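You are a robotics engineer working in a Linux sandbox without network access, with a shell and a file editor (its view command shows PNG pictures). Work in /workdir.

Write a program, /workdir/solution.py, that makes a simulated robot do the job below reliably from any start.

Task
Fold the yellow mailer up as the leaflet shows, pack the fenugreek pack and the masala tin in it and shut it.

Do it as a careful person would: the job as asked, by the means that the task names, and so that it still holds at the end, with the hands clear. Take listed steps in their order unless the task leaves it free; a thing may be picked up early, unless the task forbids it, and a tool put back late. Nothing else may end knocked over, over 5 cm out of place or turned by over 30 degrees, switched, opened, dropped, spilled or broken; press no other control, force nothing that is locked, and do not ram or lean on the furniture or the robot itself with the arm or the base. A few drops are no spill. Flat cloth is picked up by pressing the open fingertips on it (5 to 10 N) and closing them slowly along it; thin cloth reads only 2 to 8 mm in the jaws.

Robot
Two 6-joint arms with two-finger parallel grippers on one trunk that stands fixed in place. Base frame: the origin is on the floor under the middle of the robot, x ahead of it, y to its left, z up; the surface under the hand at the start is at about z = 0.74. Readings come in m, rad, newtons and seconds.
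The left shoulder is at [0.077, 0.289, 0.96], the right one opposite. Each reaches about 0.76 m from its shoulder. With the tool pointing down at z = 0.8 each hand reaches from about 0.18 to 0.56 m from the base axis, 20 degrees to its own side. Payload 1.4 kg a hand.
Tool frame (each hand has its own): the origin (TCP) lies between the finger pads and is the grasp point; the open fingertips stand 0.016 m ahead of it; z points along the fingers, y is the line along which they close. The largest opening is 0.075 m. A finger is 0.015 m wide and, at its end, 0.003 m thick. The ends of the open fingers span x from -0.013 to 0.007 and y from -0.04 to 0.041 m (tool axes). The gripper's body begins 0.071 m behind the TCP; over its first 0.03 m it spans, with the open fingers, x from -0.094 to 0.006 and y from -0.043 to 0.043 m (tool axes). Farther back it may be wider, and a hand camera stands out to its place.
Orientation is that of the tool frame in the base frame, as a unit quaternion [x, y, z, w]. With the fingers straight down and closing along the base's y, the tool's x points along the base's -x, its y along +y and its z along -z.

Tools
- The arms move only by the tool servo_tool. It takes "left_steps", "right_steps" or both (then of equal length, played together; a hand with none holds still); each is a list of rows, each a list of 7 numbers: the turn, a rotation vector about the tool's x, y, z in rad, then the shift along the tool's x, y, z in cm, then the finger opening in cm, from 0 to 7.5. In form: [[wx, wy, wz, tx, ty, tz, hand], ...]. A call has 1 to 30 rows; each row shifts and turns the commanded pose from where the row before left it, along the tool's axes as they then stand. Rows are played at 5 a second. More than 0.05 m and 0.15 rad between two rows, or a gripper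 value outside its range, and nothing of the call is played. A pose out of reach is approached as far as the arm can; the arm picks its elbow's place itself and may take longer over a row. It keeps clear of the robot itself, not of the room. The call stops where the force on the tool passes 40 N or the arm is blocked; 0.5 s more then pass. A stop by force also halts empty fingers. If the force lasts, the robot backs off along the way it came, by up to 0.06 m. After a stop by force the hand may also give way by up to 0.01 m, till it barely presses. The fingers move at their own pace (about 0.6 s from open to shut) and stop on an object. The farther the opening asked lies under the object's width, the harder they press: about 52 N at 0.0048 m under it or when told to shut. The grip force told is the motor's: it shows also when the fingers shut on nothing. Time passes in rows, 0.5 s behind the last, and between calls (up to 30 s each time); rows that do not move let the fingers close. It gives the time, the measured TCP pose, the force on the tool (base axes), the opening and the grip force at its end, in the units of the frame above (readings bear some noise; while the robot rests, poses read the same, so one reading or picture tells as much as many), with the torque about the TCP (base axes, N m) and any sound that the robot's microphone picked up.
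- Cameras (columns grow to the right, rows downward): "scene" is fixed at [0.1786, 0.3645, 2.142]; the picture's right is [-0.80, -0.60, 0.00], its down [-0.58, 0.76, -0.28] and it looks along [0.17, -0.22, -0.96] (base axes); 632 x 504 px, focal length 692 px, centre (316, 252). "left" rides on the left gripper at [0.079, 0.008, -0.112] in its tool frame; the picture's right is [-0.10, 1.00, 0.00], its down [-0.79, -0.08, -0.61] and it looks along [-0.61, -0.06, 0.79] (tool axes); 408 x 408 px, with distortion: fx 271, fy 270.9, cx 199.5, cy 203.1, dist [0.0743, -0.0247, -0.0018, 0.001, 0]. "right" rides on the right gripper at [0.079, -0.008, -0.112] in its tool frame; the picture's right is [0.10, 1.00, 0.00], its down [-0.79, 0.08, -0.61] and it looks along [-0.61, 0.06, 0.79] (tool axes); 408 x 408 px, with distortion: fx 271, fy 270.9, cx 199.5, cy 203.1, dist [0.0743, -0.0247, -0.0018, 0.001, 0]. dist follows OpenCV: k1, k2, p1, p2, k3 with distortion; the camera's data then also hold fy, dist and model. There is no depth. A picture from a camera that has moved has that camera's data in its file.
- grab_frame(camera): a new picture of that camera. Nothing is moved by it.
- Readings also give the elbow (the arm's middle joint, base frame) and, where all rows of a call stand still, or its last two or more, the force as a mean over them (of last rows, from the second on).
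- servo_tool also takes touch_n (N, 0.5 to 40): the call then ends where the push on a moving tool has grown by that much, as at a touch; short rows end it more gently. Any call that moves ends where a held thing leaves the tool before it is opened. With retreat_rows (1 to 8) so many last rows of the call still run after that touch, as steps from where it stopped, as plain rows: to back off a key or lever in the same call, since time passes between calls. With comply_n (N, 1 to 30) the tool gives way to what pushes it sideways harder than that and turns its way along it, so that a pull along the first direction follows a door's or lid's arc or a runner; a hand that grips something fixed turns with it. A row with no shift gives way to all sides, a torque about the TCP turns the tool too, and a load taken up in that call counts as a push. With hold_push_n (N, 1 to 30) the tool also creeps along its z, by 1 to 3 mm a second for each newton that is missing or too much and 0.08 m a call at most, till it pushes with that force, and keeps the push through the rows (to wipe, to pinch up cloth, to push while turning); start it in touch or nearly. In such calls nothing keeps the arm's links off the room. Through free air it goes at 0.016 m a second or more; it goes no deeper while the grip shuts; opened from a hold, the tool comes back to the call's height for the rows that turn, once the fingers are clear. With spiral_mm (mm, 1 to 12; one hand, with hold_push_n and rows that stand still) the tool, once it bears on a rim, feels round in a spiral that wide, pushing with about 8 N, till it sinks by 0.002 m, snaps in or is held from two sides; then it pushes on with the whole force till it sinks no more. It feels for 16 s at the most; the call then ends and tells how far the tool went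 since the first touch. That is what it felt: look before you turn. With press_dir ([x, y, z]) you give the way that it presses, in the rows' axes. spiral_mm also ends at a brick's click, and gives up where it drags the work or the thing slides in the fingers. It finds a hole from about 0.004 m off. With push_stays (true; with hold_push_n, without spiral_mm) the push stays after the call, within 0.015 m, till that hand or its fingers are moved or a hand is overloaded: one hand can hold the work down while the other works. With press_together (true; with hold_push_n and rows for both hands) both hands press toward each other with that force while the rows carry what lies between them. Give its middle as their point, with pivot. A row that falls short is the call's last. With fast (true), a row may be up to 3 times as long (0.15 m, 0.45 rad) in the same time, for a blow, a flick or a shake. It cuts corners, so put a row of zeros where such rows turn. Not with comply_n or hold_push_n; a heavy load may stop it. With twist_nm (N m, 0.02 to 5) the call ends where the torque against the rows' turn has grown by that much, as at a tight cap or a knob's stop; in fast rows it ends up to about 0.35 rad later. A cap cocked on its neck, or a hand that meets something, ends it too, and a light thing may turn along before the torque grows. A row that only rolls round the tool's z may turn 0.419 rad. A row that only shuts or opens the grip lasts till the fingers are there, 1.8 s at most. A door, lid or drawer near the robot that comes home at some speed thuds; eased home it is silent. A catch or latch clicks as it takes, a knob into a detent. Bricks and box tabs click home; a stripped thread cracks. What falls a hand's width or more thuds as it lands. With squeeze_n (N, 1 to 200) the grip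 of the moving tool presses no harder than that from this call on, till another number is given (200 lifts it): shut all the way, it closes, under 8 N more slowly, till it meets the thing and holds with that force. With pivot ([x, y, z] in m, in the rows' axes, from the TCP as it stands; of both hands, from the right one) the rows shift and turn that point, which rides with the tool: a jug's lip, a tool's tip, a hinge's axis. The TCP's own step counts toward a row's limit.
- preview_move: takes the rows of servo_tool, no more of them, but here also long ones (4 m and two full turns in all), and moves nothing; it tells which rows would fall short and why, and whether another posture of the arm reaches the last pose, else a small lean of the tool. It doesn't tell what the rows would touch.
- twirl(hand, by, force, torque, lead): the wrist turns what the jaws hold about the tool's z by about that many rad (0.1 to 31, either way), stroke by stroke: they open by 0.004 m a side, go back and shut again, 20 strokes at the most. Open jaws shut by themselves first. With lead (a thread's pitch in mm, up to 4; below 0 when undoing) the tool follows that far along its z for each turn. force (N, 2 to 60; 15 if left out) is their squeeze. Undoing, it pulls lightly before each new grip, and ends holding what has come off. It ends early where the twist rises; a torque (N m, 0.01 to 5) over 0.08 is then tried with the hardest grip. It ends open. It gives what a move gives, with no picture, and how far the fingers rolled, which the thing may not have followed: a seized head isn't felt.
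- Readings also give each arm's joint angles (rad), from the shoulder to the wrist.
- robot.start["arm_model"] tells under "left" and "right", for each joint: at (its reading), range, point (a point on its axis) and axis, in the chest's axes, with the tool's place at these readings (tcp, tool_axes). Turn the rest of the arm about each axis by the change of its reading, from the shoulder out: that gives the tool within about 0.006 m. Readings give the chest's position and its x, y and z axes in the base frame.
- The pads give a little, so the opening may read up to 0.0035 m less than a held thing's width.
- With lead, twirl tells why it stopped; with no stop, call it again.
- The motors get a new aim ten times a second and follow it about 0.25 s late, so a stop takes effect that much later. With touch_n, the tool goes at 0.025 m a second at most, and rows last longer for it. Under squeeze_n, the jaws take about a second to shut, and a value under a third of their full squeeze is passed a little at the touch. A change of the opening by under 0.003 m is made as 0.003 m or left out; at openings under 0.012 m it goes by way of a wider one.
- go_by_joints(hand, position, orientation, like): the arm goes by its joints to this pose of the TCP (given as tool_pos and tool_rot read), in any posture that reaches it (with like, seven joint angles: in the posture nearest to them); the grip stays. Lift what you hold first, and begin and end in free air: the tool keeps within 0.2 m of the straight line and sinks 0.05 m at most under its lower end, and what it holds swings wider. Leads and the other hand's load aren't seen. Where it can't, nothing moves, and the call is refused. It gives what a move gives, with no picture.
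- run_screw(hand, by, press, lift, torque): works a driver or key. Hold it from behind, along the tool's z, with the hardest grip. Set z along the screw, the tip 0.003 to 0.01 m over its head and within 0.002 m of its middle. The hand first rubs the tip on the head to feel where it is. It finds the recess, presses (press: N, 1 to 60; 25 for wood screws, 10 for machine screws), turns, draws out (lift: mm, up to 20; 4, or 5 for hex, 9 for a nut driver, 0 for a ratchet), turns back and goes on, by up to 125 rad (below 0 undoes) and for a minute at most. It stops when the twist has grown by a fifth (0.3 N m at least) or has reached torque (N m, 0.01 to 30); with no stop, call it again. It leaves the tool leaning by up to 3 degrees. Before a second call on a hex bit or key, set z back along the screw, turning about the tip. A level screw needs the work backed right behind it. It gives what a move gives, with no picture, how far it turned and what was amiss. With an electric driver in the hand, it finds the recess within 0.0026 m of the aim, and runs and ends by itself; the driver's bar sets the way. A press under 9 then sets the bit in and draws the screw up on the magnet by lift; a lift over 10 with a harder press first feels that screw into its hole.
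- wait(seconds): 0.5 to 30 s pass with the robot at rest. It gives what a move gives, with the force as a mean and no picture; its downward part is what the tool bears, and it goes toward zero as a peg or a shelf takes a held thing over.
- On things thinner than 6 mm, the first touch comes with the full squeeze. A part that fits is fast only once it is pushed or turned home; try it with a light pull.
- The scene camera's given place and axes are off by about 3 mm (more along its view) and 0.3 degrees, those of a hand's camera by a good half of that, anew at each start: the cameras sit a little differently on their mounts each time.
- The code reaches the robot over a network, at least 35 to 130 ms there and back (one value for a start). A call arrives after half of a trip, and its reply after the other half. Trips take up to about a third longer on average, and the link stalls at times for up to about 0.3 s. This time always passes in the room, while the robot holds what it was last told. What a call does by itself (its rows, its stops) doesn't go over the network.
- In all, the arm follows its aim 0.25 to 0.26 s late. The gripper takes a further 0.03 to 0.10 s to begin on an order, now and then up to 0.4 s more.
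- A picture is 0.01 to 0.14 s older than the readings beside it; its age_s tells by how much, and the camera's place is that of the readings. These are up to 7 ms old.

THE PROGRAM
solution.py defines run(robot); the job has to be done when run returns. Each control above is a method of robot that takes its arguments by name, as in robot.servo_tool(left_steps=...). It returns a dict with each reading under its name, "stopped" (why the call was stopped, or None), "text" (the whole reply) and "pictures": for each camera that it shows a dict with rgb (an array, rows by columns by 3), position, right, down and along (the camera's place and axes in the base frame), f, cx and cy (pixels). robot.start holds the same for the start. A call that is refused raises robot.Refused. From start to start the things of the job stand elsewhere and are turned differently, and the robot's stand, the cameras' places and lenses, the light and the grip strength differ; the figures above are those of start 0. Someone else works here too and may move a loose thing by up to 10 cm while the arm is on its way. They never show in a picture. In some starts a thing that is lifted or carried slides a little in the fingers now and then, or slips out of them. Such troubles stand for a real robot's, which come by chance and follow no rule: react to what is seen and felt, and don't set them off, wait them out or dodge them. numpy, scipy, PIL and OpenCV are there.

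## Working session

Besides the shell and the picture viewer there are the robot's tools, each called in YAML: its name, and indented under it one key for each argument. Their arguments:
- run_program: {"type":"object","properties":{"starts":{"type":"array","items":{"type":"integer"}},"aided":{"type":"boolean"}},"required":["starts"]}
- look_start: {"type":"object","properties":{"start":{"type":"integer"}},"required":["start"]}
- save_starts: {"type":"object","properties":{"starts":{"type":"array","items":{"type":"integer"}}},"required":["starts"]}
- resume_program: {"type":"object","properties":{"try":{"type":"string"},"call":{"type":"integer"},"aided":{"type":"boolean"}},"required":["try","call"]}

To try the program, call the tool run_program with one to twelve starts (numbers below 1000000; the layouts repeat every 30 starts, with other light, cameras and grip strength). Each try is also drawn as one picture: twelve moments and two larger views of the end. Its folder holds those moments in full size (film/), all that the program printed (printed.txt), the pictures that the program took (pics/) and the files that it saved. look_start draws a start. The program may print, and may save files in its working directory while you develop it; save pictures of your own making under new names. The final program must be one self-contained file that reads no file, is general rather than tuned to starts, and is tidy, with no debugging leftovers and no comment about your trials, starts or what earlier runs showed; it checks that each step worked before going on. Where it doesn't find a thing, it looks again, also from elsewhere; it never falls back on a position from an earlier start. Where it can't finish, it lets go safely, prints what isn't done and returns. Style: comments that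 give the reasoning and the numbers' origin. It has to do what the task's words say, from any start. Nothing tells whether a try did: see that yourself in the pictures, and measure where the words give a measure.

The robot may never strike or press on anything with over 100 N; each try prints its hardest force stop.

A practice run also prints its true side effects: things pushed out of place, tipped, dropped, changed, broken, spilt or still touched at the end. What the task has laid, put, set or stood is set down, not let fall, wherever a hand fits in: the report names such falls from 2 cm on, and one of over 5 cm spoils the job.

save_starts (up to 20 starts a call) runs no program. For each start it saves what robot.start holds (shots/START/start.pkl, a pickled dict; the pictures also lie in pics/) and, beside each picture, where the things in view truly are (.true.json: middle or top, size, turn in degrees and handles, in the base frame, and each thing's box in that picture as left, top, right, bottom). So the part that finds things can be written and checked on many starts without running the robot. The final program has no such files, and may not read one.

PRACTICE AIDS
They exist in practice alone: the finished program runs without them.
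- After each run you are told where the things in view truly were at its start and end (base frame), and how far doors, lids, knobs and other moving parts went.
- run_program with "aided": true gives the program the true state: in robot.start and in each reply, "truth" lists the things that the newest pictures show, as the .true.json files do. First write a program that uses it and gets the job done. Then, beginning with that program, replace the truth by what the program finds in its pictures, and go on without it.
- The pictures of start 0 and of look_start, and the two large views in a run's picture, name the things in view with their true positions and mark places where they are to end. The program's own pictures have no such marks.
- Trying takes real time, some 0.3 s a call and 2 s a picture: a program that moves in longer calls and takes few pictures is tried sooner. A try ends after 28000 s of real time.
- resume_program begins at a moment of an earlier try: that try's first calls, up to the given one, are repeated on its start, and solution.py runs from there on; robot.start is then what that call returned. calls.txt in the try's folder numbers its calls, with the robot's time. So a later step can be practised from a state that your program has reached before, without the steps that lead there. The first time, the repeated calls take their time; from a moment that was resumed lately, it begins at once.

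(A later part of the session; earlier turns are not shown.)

```bash
cd /workdir; cat src/c_motion.py
```

```text
# ---------------------------------------------------------------- moving the arms
FRICTION = np.array([7, 21, 16, 12, 15, 14]) / 1000
SWEEP = np.array([350, 350, 300, 200, 170, 90])
NO_FORCE = np.zeros(3)


def joint_distance(a, b):
    return np.linalg.norm((a - b) * SWEEP, axis=-1)


class Hand:
    """One arm.  goal: the joint angles it should rest at; aim: those it is told, which lie beyond the goal by the
    joints' friction and by the give that makes the wanted force."""

    def __init__(self, side, reading):
        self.side, self.opening = side, reading[side + '_gripper_width'] * 1000
        self.fault, self.doubt = np.zeros(9), np.diag(np.square([1.2, 1.2, 1.2, 2.5, 2.5, 2.5, 6, 6, 1.5]))
        self.twist, self.offset = np.eye(3), np.zeros(3)
        self.seat, self.seats = np.zeros(3), []
        self.read(reading)
        self.restart()

    def read(self, reading):
        self.q = joints_of(self.side, reading)
        self.width = reading[self.side + '_gripper_width'] * 1000
        self.force = np.array(reading[self.side + '_ft_force'])
        self.read_pose = frame(Rotation.from_quat(reading[self.side + '_tool_rot']).as_matrix(),
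                               np.array(reading[self.side + '_tool_pos']) * 1000)

    def restart(self):
        self.aim, self.goal, self.give = self.q, self.q, np.zeros(6)

    def placed(self, q):
        """Where the tool and the links truly are at these readings."""
        pose, points = forward(self.side, q + np.radians(self.fault[:6]))
        return frame(self.twist @ pose[..., :3, :3], pose[..., :3, 3] + self.fault[6:] + self.offset), points + self.fault[6:]

    def pose(self):
        return self.placed(self.q)[0]

    def roughly(self, pose):
        q = backward(self.side, shift(-self.fault[6:]) @ pose)[0] - np.radians(self.fault[:6])
        return q, np.minimum(q - LOW, HIGH - q).min(-1)

    def joints_for(self, pose):
        return self.roughly(frame(self.twist.T @ pose[:3, :3], pose[:3, 3] - self.offset))

    def effects(self):
        """How the tool turns (degrees) and shifts (mm) with each fault."""
        axes, anchors = hinges(self.side, self.q)
        return np.block([[axes.T, np.zeros((3, 3))], [np.radians(np.cross(axes, self.pose()[:3, 3] - anchors)).T, np.eye(3)]])

    def spread(self):
        return self.effects() @ self.doubt @ self.effects().T + np.diag(np.square([0.5] * 3 + [2] * 3))

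    def learn(self, error, left):
        """A picture has shown the tool off by this error, but for the covariance left.  What the faults can explain
        of it holds everywhere; the rest holds around here."""
        pose, spread = self.pose(), self.spread()
        gain = self.doubt @ self.effects().T @ np.linalg.inv(spread)
        self.fault = self.fault + gain @ error
        self.doubt = self.doubt - gain @ (spread - left) @ gain.T + np.diag(np.square([0.04] * 6 + [0.2] * 3))
        now = self.pose()
        self.twist = from_rotvec(np.radians(error[:3])) @ pose[:3, :3] @ now[:3, :3].T @ self.twist
        self.offset = self.offset + pose[:3, 3] + error[3:] - now[:3, 3]

    def track(self, stops, point, step, swing):
        """(joints, opening, give) row by row; the tool's point goes straight from stop to stop."""
        pose, opening, give, out = self.placed(self.goal)[0], self.opening, self.give, []
        for target, wanted, force in stops:
            wanted = opening if wanted is None else wanted
            a, b = moved(pose, point), moved(target, point)
            rotvec = to_rotvec(pose[:3, :3].T @ target[:3, :3])
            low = moved(target, finger_points(wanted))[:, 2].min() < TABLE + 15
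            count = int(np.ceil(max(np.linalg.norm(b - a) / step, np.linalg.norm(rotvec) / swing,
                                    low * (a - b)[2] / 8, 1)))
            for part in np.arange(1, count + 1) / count:
                q, margin = self.joints_for(frame(pose[:3, :3] @ from_rotvec(rotvec * part), a + (b - a) * part)
                                            @ shift(-np.asarray(point)))
                if margin < -0.02:
                    raise Trouble(f'the {self.side} arm does not reach there')
                share = min(1, 14 / (softness(self.side, q) * np.linalg.norm(force) + 1e-6))
                out.append((q, opening + (wanted - opening) * part,
                            give * (1 - part) + levers(self.side, q, point) @ force * share / STIFFNESS * part))
            pose, opening, give = target, wanted, out[-1][2]
        return out

    def rows(self, track):
        """A joint that moves is led by its friction; the lead builds up within the first few mrad."""
        rows = []
        for q, opening, give in track:
            lead = self.aim - self.goal - self.give
            lead = np.clip(lead + 8 * (q + give - self.goal - self.give),
                           np.minimum(lead, -FRICTION), np.maximum(lead, FRICTION))
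            self.goal, self.give, self.opening = q, give, opening
            rows += self.rows_to(q + give + lead)
        return rows

    def rows_to(self, aim):
        aim = np.clip(aim, LOW + 0.004, HIGH - 0.004)
        start, end = forward(self.side, self.aim)[0], forward(self.side, aim)[0]
        rotvec, way = to_rotvec(start[:3, :3].T @ end[:3, :3]), end[:3, 3] - start[:3, 3]
        count = int(np.ceil(max(np.linalg.norm(way) / 49, np.linalg.norm(rotvec) / 0.148, 1)))
        self.aim = aim
        return [[*map(float, rotvec / count), *map(float, way @ start[:3, :3] @ from_rotvec(rotvec * i / count) / count / 10),
                 float(np.clip(self.opening / 10, 0, 7.5))] for i in range(count)]


class Rig:
    """Both arms, and what is known of the things around them."""

    def __init__(self, robot):
        self.robot = robot
        self.hands = {side: Hand(side, robot.start) for side in SIDES}
        self.box, self.angles = np.eye(4), {}
        self.ground, self.eye, self.holds = None, None, {}
        self.random = np.random.default_rng(0)

    def heard(self, reply):
        for hand in self.hands.values():
            hand.read(reply)

    def play(self, hand, rows, hold=2, **options):
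        rows = rows + [[0.] * 6 + [float(np.clip(hand.opening / 10, 0, 7.5))]] * hold
        for i in range(0, len(rows), 30):
            reply = self.robot.servo_tool(**{hand.side + '_steps': rows[i:i + 30]}, **options)
            self.heard(reply)
            if reply['stopped'] or 'out of reach' in reply['text']:
                if not reply['stopped']:
                    self.start_afresh(hand)
                hand.restart()
                raise Trouble(f'the {hand.side} arm was stopped: {reply["stopped"]}')

    def start_afresh(self, hand):
        """After a row has fallen short, only a move to a given pose tells where the arm is being sent."""
        try:
            self.heard(self.robot.go_by_joints(
                hand=hand.side, position=list(hand.read_pose[:3, 3] / 1000 + 0.004 * Z),
                orientation=list(Rotation.from_matrix(hand.read_pose[:3, :3]).as_quat())))
        except self.robot.Refused:
            pass

    def move(self, hand, stops, point=TIP, step=30, swing=0.09, hold=2, **options):
        """stops: poses in the floor's frame, or (pose, opening), or (pose, opening, force in the floor's axes)."""
        stops = [(*stop, NO_FORCE)[:3] if isinstance(stop, tuple) else (stop, None, NO_FORCE) for stop in stops]
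        stops = [(self.box @ pose, opening, self.box[:3, :3] @ force) for pose, opening, force in stops]
        self.play(hand, hand.rows(hand.track(stops, point, step, swing)), hold, **options)

    def wait(self, seconds):
        for part in np.diff(np.linspace(0, seconds, int(np.ceil(seconds / 30)) + 1)):
            self.heard(self.robot.wait(seconds=float(part)))

    def at(self, hand):
        return inverse(self.box) @ hand.pose()

    def settle(self, hand, within=1.5, point=TIP):
        """Take up what the joints lack of their goal; one that has to turn back first crosses its friction."""
        way = np.sign(hand.aim - hand.goal - hand.give)
        for _ in range(4):
            lack = hand.goal - hand.q
            if np.linalg.norm(lack @ levers(hand.side, hand.q, point)) * 1000 < within:
                return
            lack *= abs(lack) > 0.0012
            back = (lack != 0) & (np.sign(lack) != way)
            way = np.where(lack != 0, np.sign(lack), way)
            self.play(hand, hand.rows_to(hand.aim + lack + back * way * FRICTION * 1.1), 1)

    def room(self, hand, q, things, opening):
        """Clearance (mm) of an arm in these postures from things, table, trunk and the other arm."""
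        pose, points = hand.placed(q)
        local = moved(inverse(pose), things).astype(np.float32)
        hull = moved(pose, np.vstack([CORNERS, finger_points(opening)]))
        lowest = np.minimum(hull[..., 2] - TABLE, self.ground.above(hull)).min(-1)
        links = cKDTree(things).query(bones(points)[..., 6:, :])[0].min(-1)
        return np.minimum.reduce([np.minimum(body_gap(local), finger_gap(local, opening)).min(-1), lowest,
                                  links - LINK, trunk_gap(pose) + 5, np.minimum(q - LOW, HIGH - q).min(-1) * 300,
                                  arms_gap(hand.side, q, self.hands[other(hand.side)].q)])

    def route(self, hand, end, opening):
        """Straight legs in joint space to a posture.  They may lead through postures that back off from either end
        and through others drawn at random.  The room asked for grows from what there is at the ends to 20 mm."""
        things = moved(self.box, cloud(self.angles))
        things = np.vstack([things[things[:, 2] > TABLE + 4], (0, 0, 0)])
        ends = np.array([hand.goal, end])
        least = np.array([self.room(hand, ends[i], things, w) for i, w in enumerate((hand.opening, opening))])

        def roomy(q, wanted):
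            far = joint_distance(q[:, None], ends)
            asked = np.minimum(wanted, (np.minimum(least * wanted / 28, least - 2) + wanted / 200 * far).min(-1))
            widths = np.interp(far[:, 0] / (far.sum(1) + 1e-6), (0.3, 0.7), (hand.opening, opening))
            return np.array([self.room(hand, one, things, w) for one, w in zip(q, widths)]) >= asked

        def free(a, b, wanted):
            q = np.linspace(a, b, int(joint_distance(a, b) / 20) + 3)[1:-1]
            return all(roomy(q[i::4], wanted).all() for i in (2, 0, 1, 3) if len(q) > i)

        poses, nodes, known = forward(hand.side, ends)[0], ends, {}
        vias = backward(hand.side, np.concatenate([backed for far in (40, 80, 130) for backed in
                                                   (shift(far * Z) @ poses, poses @ shift(-far * Z))]))[0]
        for spread, wanted in ((50, 20), (90, 20), (50, 20), (130, 12), (90, 12), (90, 7), (90, 7)):
            nodes = np.vstack([nodes, vias[roomy(vias, wanted)]])
            known = {leg: good for leg, good in known.items() if good}
            cost = joint_distance(nodes[:, None], nodes) + 60
            for _ in range(200):
                for (i, j), good in known.items():
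                    cost[i, j] = cost[j, i] = cost[i, j] * good
                before = dijkstra(cost, indices=1, return_predecessors=True)[1]
                if before[0] < 0:
                    break
                way = [0]
                while way[-1] != 1:
                    way.append(before[way[-1]])
                for leg in zip(way, way[1:]):
                    if leg not in known:
                        known[leg] = free(*nodes[list(leg)], wanted)
                    if not known[leg]:
                        break
                else:
                    return nodes[way[1:]]
            a, b = nodes[self.random.integers(len(nodes), size=(2, 30))]
            vias = a + (b - a) * self.random.random((30, 1)) + self.random.normal(0, spread, (30, 6)) / SWEEP
        raise Trouble(f'no free way for the {hand.side} arm')

    def travel(self, hand, pose, opening, pace=1.0, squeeze=200):
        """Through free air to a pose in the base frame; the jaws change midway."""
        hand.twist, hand.offset = np.eye(3), np.zeros(3)
        end, margin = hand.joints_for(pose)
        if margin < 0:
            raise Trouble(f'the {hand.side} arm does not reach there')
        track, start = [], hand.goal
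        for via in self.route(hand, end, opening):
            poses = forward(hand.side, np.linspace(start, via, 9))[0]
            count = max(np.linalg.norm(np.diff(poses[:, :3, 3], axis=0), axis=1).sum() / 42,
                        np.linalg.norm(np.diff(poses[:, :3, :3], axis=0), axis=(1, 2)).sum() / 0.18) / pace
            track += [*np.linspace(start, via, int(count) + 2)[1:], via]
            start = via
        widths = np.interp(np.linspace(0, 1, len(track)), (0.3, 0.7), (hand.opening, opening))
        self.play(hand, hand.rows([(q, w, np.zeros(6)) for q, w in zip(track, widths)]), 1, squeeze_n=squeeze)
```

```bash
cd /workdir; cat src/e_job.py
```

```text
# ---------------------------------------------------------------- the job
FRONT, BACK = 'front wall', 'back wall'
WINGS = ('left wing', 'right wing')
SIDEWAYS = [(s * a, b) for s in (-1, 1) for a in (35, 45, 55, 65, 75) for b in (-20, -10, 0, 10, 20, 30)]
FLOOR_SPOTS = [(u, v, 0) for u in (-80, -40, 0, 40, 80) for v in (-30, 0, 25)]
WALL_SPOTS = [(u, v, 0) for u in (-158, 158) for v in (-25, 0, 20)]
PLACES = np.array([(x, y, yaw) for x in (*range(270, 320, 10), *range(320, 490, 20)) for y in range(-40, 370, 40) for yaw in range(-135, -50, 10)], float)
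LID_SPOTS = [(side + ' wing', (s * 138, 200), (s * 130, 200)) for side, s in SIGN.items()] + [('flap', (u, 265)) for u in (-78, 78)]
BITES = [(22, 14), (24, 17), (20, 12), (25, 15)]
HOME = np.array([400, 190, -113])


PERCHES = lattice((100, -520, 960), (460, 680, 1140), 60)


def aimed(eyes, target, roll):
    """Tool poses that put the camera at these places and the target into the free upper half of its picture."""
    along = unit(target - eyes)
    level = unit(np.cross(Z, along))
    axes = np.stack([np.cross(level, along), level, along], -1) @ spin(Z, np.radians(roll)) @ spin(Y, np.radians(17))
    return frame(axes, eyes) @ shift((-79, 0, 112))


class Job(Sight):
    def perch(self, hand, boxes, far=400, watch=None, shun=None):
        """Send a hand to wait beside the box, with its camera on it, out of the scene camera's way and clear of the
        postures that the other arm is to take."""
        points = np.vstack([moved(box, cloud(self.angles)[::20]) for box in boxes])
        target, watch = moved(boxes[-1], (0, 45, 20)), points if watch is None else watch
        poses = np.vstack([aimed(PERCHES, target, roll) for roll in (-40, 0, 40, 140, 180, 220)])
        q, margin = hand.roughly(poses)
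        good = (margin > 0.15) & (trunk_gap(poses) > 25) & ((poses[:, 1, 3] - target[1]) * SIGN[hand.side] < -100)
        poses, q = poses[good], q[good]
        hull, links = moved(poses, HULL), bones(forward(hand.side, q)[1])
        near = cKDTree(points).query(hull[:, ::3])[0].min(-1)
        arm = np.concatenate([links[:, 3:], moved(poses, BLOCKS.mean(1)), poses[:, None, :3, 3]], 1) - self.eye
        aside = np.sqrt(np.maximum((arm ** 2).sum(-1)[..., None] - (arm @ unit(watch - self.eye).T) ** 2, 0)).min(1)
        sight = moved(poses, (79, 0, -112)) - target
        cost = 12 * (aside < 65).mean(1) + abs(np.linalg.norm(sight, axis=1) - far) / 80 + abs(unit(sight)[:, 2] - 0.62) * 4 \
            + np.maximum(150 - near, 0) / 25 + joint_distance(q, hand.goal) / 600 \
            + 99 * ((self.ground.above(hull).min(-1) < 30) | (hull[..., 2].min(-1) < TABLE + 60) | (links[..., 1].min(-1) < -560))
        best = np.argsort(cost)[:300]
        others = [self.hands[other(hand.side)].q, *([] if shun is None else shun)]
        gap = np.min([arms_gap(hand.side, q[best], one) for one in others], 0)
        best = best[(cost[best] + np.maximum(70 - gap, 0) / 5).argmin()]
        if joint_distance(q[best], hand.goal) > 30:
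            self.travel(hand, poses[best], 75)

    def review(self):
        """Both hands aside, the one that lies on top first, and a look with all three cameras."""
        for hand in sorted(self.hands.values(), key=lambda hand: -hand.pose()[2, 3]):
            self.perch(hand, [self.box])
        self.survey()

    def get_bearings(self):
        """Find the blank and what stands around it, with both arms far out of the picture."""
        self.eye = camera_pose(self.robot.start['pictures']['scene'])[:3, 3]
        for wide in (False, True):
            if wide:
                for hand in sorted(self.hands.values(), key=lambda hand: -abs(hand.pose()[1, 3])):
                    self.perch(hand, [self.box], 560, flat(lattice((230, -420), (700, 520), 60)) + TABLE * Z)
            view = self.view('scene')
            self.box = lying(*find_blank(view)[1])
            self.ground = Ground(view, self.box, [find_item(view, name)[1] for name in ITEMS])
        self.review()

    def plan(self, work, hold=None, drags=2):
        """Choose hand and ways.  Where the box lies badly for all of them, it is first drawn to a better place."""
        for attempt in range(drags + 1):
            best = choose(self.hands, self.box, self.ground, work, hold)
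            if attempt == drags or (best and best[0] > work.merit.max() + (hold.merit.max() - 1.3 if hold else 0) + 0.5):
                break
            place = self.better_place(work, hold, best[0] + 0.45 if best else -9)
            if place is None:
                break
            self.drag(place)
        if best is None:
            raise Trouble('no way to get at it')
        note('plan %.2f %s room %.0f' % (best[0], best[1], work.room[best[2]]), hold and self.tell(hold.poses[best[3], 0]), self.tell(work.poses[best[2], 1]))
        _, side, i, j = best
        idle, q = self.hands[other(side)], self.hands[side].roughly(self.box @ work.poses[i])[0]
        if not hold and arms_gap(side, q, idle.q).min() < 50:
            self.perch(idle, [self.box], shun=q)
        return self.hands[side], i, j

    def better_place(self, work, hold, least):
        places = PLACES
        if self.angle(FRONT) < 28:
            places = np.unique(PLACES * (1, 1, 0) + place_of(self.box) * Z, axis=0)
        places = places[self.ground.bears(lying(*places.T), self.angles)]
        toll = sum(np.linalg.norm((places - to) * (1, 1, 3), axis=1) for to in (place_of(self.box), HOME)) / 500
        hope = [max(work.hope(hand, lying(*place)) for hand in self.hands.values()) for place in places] - toll
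        best, worth = None, -9
        for i in np.argsort(-hope)[:16]:
            found = choose(self.hands, lying(*places[i]), self.ground, work, hold, 0.13)
            if found and found[0] > least and found[0] - toll[i] > worth:
                best, worth = places[i], found[0] - toll[i]
        return best

    def carrier(self, ways, goal):
        """The best (hand, way) that can draw the box from where it lies to a goal, or None."""
        found = []
        for side, hand in self.hands.items():
            there = {i: (score, q) for score, i, q in ways.ranked(hand, lying(*goal), self.ground, 0.08, 999)}
            found += [(score + there[i][0], side, i) for score, i, q in ways.ranked(hand, self.box, self.ground, 0.08, 999)
                      if i in there and abs(q - there[i][1]).max() < 2]
        return found and (self.hands[max(found)[1]], ways.poses[max(found)[2]])

    def drag(self, place):
        """Draw the box over the table: by a wall that stands up, else by a fingertip pressed on its floor, which
        cannot turn it."""
        note('drag', place_of(self.box), place)
        start = place_of(self.box)
        held = {**self.angles, FRONT: max(self.angle(FRONT), 75)}
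        pinches = [pinch_ways(FRONT, [self.angles, held], held)] if self.angle(FRONT) >= 28 else []
        presses = hold_ways([self.angles] * 2, [(0, 0, 0), (-50, 0, 0.2), (50, 0, 0.2)])
        for ways, share in [(ways, share) for share in (1, 0.6) for ways in pinches] + [(presses, (1, 1, 0)), (presses, (0.5, 0.5, 0))]:
            goal = start + (place - start) * share
            found = abs(goal - start).max() > 8 and self.ground.bears(lying(*goal), self.angles) and self.carrier(ways, goal)
            if found:
                break
        else:
            raise Trouble('no way to draw the blank along')
        hand, poses = found
        ends = np.array([self.box, lying(*goal)])
        self.perch(self.hands[other(hand.side)], ends, shun=hand.roughly(ends @ poses[-1])[0])
        self.brace(hand, poses, 12 if ways is presses else 0)
        steps = [inverse(self.box) @ lying(*p) for p in np.linspace(start, goal, 4)]
        force = 7 * unit(steps[-1][:3, 3]) - 12 * Z if ways is presses else NO_FORCE
        self.move(hand, [(step @ poses[-1], 0, force) for step in steps], step=16, swing=0.06)
        self.box = lying(*goal)
        self.unbrace(hand)
        self.review()

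    def pinch(self, hand, near, held, force=NO_FORCE):
        self.move(hand, [near], step=15, hold=1)
        self.move(hand, [(near, 16), (held, 0, force)], step=5, hold=4, squeeze_n=40)
        if hand.width < 1:
            raise Trouble('the jaws shut on nothing')

    def let_go(self, hand, pose):
        self.move(hand, [(pose, 40)] * 4 + [pose @ shift(-45 * Z)], hold=0)

    def brace(self, hand, poses, press=None):
        """Take hold of the box: one pose pins it to the table, several grip its front wall."""
        self.holds[hand.side] = poses
        if len(poses) == 1:
            self.travel(hand, self.box @ shift(25 * Z) @ poses[0], 0)
            self.move(hand, [shift(8 * Z) @ poses[0], poses[0]], hold=1)
            self.move(hand, [(poses[0], None, -part * (press or 16) * Z) for part in (0.3, 0.6, 1)])
        else:
            self.travel(hand, self.box @ poses[0], 44)
            self.look(hand)
            self.pinch(hand, poses[1], poses[2], -(10 if press is None else press) * Z)

    def unbrace(self, hand):
        poses, pose = self.holds.pop(hand.side), self.at(hand)
        if len(poses) == 1:
            self.move(hand, [(pose, None, -8 * Z), pose, shift(20 * Z) @ pose], hold=0)
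        else:
            self.let_go(hand, poses[2])

    def bite(self, name, places, width, touching, attempt):
        tilts = {tilt: bite_ways(name, self.angles, places, width, touching, tilt) for tilt in (58, 50, 42)}
        self.plan(tilts[42])
        most = next((tilt for tilt in (58, 50) if (choose(self.hands, self.box, self.ground, tilts[tilt]) or [-9])[0] > 0.9), 42)
        hand, i, _ = self.plan(tilts[most], drags=0)
        bite = tilts[most].details[i]
        first, span = bite.first, bite.span
        self.travel(hand, self.box @ bite.pose(first, 28), bite.opening)
        self.look(hand)
        self.move(hand, [bite.pose(first, 9)], step=20)
        self.settle(hand)
        inner = TIP + Y * bite.inward * span / 2
        point = (inner + TIP) / 2 if first < 0 else inner
        press, squeeze = BITES[attempt % len(BITES)]
        down = bite.pose(first, 2.5)
        self.move(hand, [down, (down, None, -3 * Z)], point, hold=1)
        self.move(hand, [(bite.pose(first, 4), None, -press * part * Z) for part in (0.5, 1)], point, hold=0)
        self.move(hand, [(bite.pose(first, 4), span - 4, -press * Z)], point, squeeze_n=squeeze)
        note(' tilt', most, 'engaged %.1f' % hand.width, (press, squeeze))
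        stops = [(bite.pose(first + more, 4, span), span - less, -press * Z) for more, less in ((2, 4), (4, 7), (6, 7), (9, 11), (14, 16))]
        self.move(hand, stops + [(bite.pose(most, 3.5, span), None, -press * Z)], inner, swing=0.045, hold=0, squeeze_n=squeeze)
        self.move(hand, [(bite.pose(most, 4, span), hand.width + 7, -5 * Z)], inner, hold=3)
        self.move(hand, [bite.pose(most, 4, span), bite.pose(most - 5, 6, span) @ shift(-14 * Z), bite.pose(0.6 * most, 40, span), bite.pose(10, 75)], inner)
        self.review()

    def fold(self, name, changes, entry, also, holds, dwell, back, press=0):
        """Pinch a panel and carry it through these changes of the creases, then part of the way back."""
        path = [dict(self.angles)] + [{**self.angles, **change} for change in changes]
        entry = {**self.angles, **entry}
        work = pinch_ways(name, path, entry, also)
        hold = holds and hold_ways(path, holds)
        hand, i, j = self.plan(work, hold)
        helper = self.hands[other(hand.side)]
        if hold:
            self.brace(helper, hold.poses[j])
        self.travel(hand, self.box @ work.poses[i, 0], 44)
        self.look(hand)
        self.pinch(hand, *work.poses[i, 1:3], -press * Z)
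        parts = np.linspace(0, 1, 13)
        arc = [folded(between([entry] + path[1:], part))[INDEX[name]] @ work.details[i] for part in parts]
        self.move(hand, [(pose, 0, -press * Z) for pose in arc[1:]], step=14)
        self.wait(dwell)
        arc = [pose for pose, part in zip(arc, parts) if part >= back][::-1]
        self.move(hand, [(pose, 0, -press / 2 * Z) for pose in arc])
        self.let_go(hand, arc[-1])
        if hold:
            self.unbrace(helper)
        self.review()

    def shove(self, hand, work, i, path, dwell, spring):
        """Push the card along a path, let the crease set, and follow it back as far as it springs."""
        self.travel(hand, self.box @ work.poses[i, 0], 0)
        self.look(hand)
        self.move(hand, [work.poses[i, 1]], step=15, hold=0)
        span = max(goal - path[0].get(name, 0) for name, goal in path[-1].items())
        parts = np.linspace(0, 1, int(span / 8) + 2)
        arc = [pushing(path, *work.details[i], part) for part in parts]
        self.move(hand, arc, step=14)
        self.wait(dwell)
        back = [pose for pose, part in zip(arc, parts) if (1 - part) * span < spring + 15][::-1]
        self.move(hand, back + [back[-1] @ shift(-45 * Z)], hold=0)

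    def push(self, changes, spots, holds, dwell, touching=(), spring=65, sways=((0, 0),), leans=LEANS):
        path = [dict(self.angles)] + [{**self.angles, **change} for change in changes]
        work = push_ways(path, spots, touching, sways, leans)
        hold = hold_ways(path, holds) if holds else grip_ways(path)
        hand, i, j = self.plan(work, hold)
        holder = self.hands[other(hand.side)]
        self.brace(holder, hold.poses[j])
        self.shove(hand, work, i, path, dwell, spring)
        self.unbrace(holder)
        self.review()

    def ear(self, side, wall):
        s, name, up = SIGN[side], f'{side} {wall.split()[0]} ear', self.angles[wall]
        start = self.angles.get(name, 0)
        changes = [{name: start + (142 - start) * part, wall: up + give} for part, give in ((.25, 4), (.5, 1), (.75, -4), (1, -8))]
        if wall == FRONT:
            spots, sways = [(name, (s * 143, -84), (s * 138, -84))], [(0, 0), (-25 * s, 0)]
        else:
            spots, sways = [(name, (s * 147, 98), (s * 143, 98))], [(-30 * s, -25), (-50 * s, -20)]
        self.push(changes, spots, FLOOR_SPOTS + [(-s * 125, v, 0.5) for v in (-20, 10)], 8, (), 60, sways)

    def beside(self, hand, ways):
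        """The best way for a hand while the other one stays where it is."""
        for _, i, q in ways.ranked(hand, self.box, self.ground, 0.08):
            if arms_gap(hand.side, q, self.hands[other(hand.side)].q).min() > 15:
                return i
        raise Trouble('no way past the other arm')

    def roll(self, side):
        work = roll_ways(side, {**self.angles, FRONT: 87, BACK: 84})
        hold = grip_ways([self.angles] + [stage[0] for stage in work.stages[2:]])
        hand, i, j = self.plan(work, hold)
        holder, roll = self.hands[other(hand.side)], work.details[i]
        self.brace(holder, hold.poses[j])
        self.angles[FRONT] = 87
        if self.angle(BACK) < 84:
            path = [dict(self.angles), {**self.angles, BACK: 103}]
            nudges = push_ways(path, LID_SPOTS, (BACK, 'lid'), leans=SIDEWAYS)
            self.shove(hand, nudges, self.beside(hand, nudges), path, 5, 20)
            self.angles[BACK] = 85
        self.travel(hand, self.box @ work.poses[i, 0], roll.at(0)[1])
        self.look(hand)
        if roll.flat:
            grip = hold.poses[j, 2]
            self.move(holder, [shift(34 * Z) @ grip], step=8, hold=0)
            self.move(hand, [work.poses[i, 0] @ shift(35 * Z)], step=15, hold=1)
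            self.settle(hand)
            self.move(hand, [work.poses[i, 1]], step=10)
            self.move(holder, [grip, (grip, None, -10 * Z)], step=6, hold=0)
        last = len(roll.keys) - 1
        self.fine = 2
        self.move(hand, [roll.at(step)[:2] for step in np.arange(0, last - 1, 0.25)], step=12, hold=0, squeeze_n=200)
        self.move(hand, [roll.at(step)[:2] for step in np.linspace(last - 1, last, 5)], hold=0, squeeze_n=30)
        self.fine = 0
        end = roll.at(last)[0]
        self.move(hand, [(end, 0)], hold=8, squeeze_n=30)
        self.move(hand, [(end, hand.width + 20)] * 4 + [end @ shift(-70 * Z)], hold=0, squeeze_n=200)
        self.unbrace(holder)
        self.review()

    def angle(self, *names):
        return sum(self.angles.get(name, 0) for name in names)

    def work_off(self, *steps):
        """Steps are (what, due, act, tries).  The first that is due is done, till the pictures show none due.  One that
        has just failed waits for the others, which may get the box into a better place."""
        tried, failed = dict.fromkeys([step[0] for step in steps], 0), set()
        while due := [step for step in steps if step[1]()]:
            left = [step for step in due if tried[step[0]] < step[3]]
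            if not left:
                raise Trouble(due[0][0])
            what, _, act, _ = min(left, key=lambda step: step[0] in failed)
            note('--', what, tried[what])
            tried[what] += 1
            try:
                self.attempt(what, act, tried[what] - 1)
                failed.clear()
            except Trouble as trouble:
                note('TROUBLE', trouble)
                failed.add(what)
                self.back_off()

    def attempt(self, what, act, count):
        act(count)

    def back_off(self):
        """Both hands let go and draw back along their fingers."""
        for hand in sorted(self.hands.values(), key=lambda hand: hand.side in self.holds):
            if np.linalg.norm(self.at(hand)[:2, 3]) < 290:
                hand.restart()
                pose, opening = self.at(hand), 0 if hand.width < 1 else min(75, hand.width + 25)
                try:
                    self.move(hand, [(pose, opening)] * 4 + [pose @ shift(-45 * Z)], hold=0, squeeze_n=200)
                except Trouble:
                    pass
        self.holds.clear()
        self.review()

    def lift_lid(self, to, dwell):
        self.push([{BACK: to}], LID_SPOTS, WALL_SPOTS + FLOOR_SPOTS * (to < 110), dwell, (BACK, 'lid'), 0.45 * to,
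                  [(0, 0), (0, -20), (0, -40)], SIDEWAYS)

    def raise_walls(self):
        angle = self.angle
        self.work_off(
            ('back wall not lifted', lambda: angle(BACK) < 15,
             lambda attempt: self.bite(BACK, (-113, 113), 59.5, (BACK, 'lid', 'left back ear', 'right back ear', *WINGS), attempt), 10),
            ('front wall not lifted', lambda: angle(FRONT) < 29,
             lambda attempt: self.bite(FRONT, (-60, -35, 35, 60), 63, (FRONT,), attempt), 10),
            ('front wall not up', lambda: 29 <= angle(FRONT) < 74, lambda attempt: self.fold(
                FRONT, [{FRONT: 138 + 3 * attempt}], {FRONT: max(80, angle(FRONT))}, (), None, 12, 0.1, 8), 3),
            ('lid not lifted', lambda: 15 <= angle(BACK) < 38 and angle(FRONT) < 74, lambda _: self.lift_lid(100, 1), 3))
        self.work_off(('back wall not up', lambda: angle(BACK) < 80, lambda attempt: self.lift_lid(153 + 3 * attempt, 12), 4))

    def fold_ears(self):
        def fold_in(side, wall):
            name = f'{side} {wall.split()[0]} ear'
            return f'{name} not in', lambda: self.angle(name) < 70, lambda _: self.ear(side, wall), 4

        self.work_off(*(fold_in(side, wall) for side in SIDES for wall in (FRONT, BACK)))

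    def lock_sides(self):
        def lock(side):
            return f'{side} wall not locked', lambda: self.angle(side + ' wall top', side + ' inner wall') < 165, lambda _: self.roll(side), 2

        self.work_off(lock(RIGHT), lock(LEFT))
```

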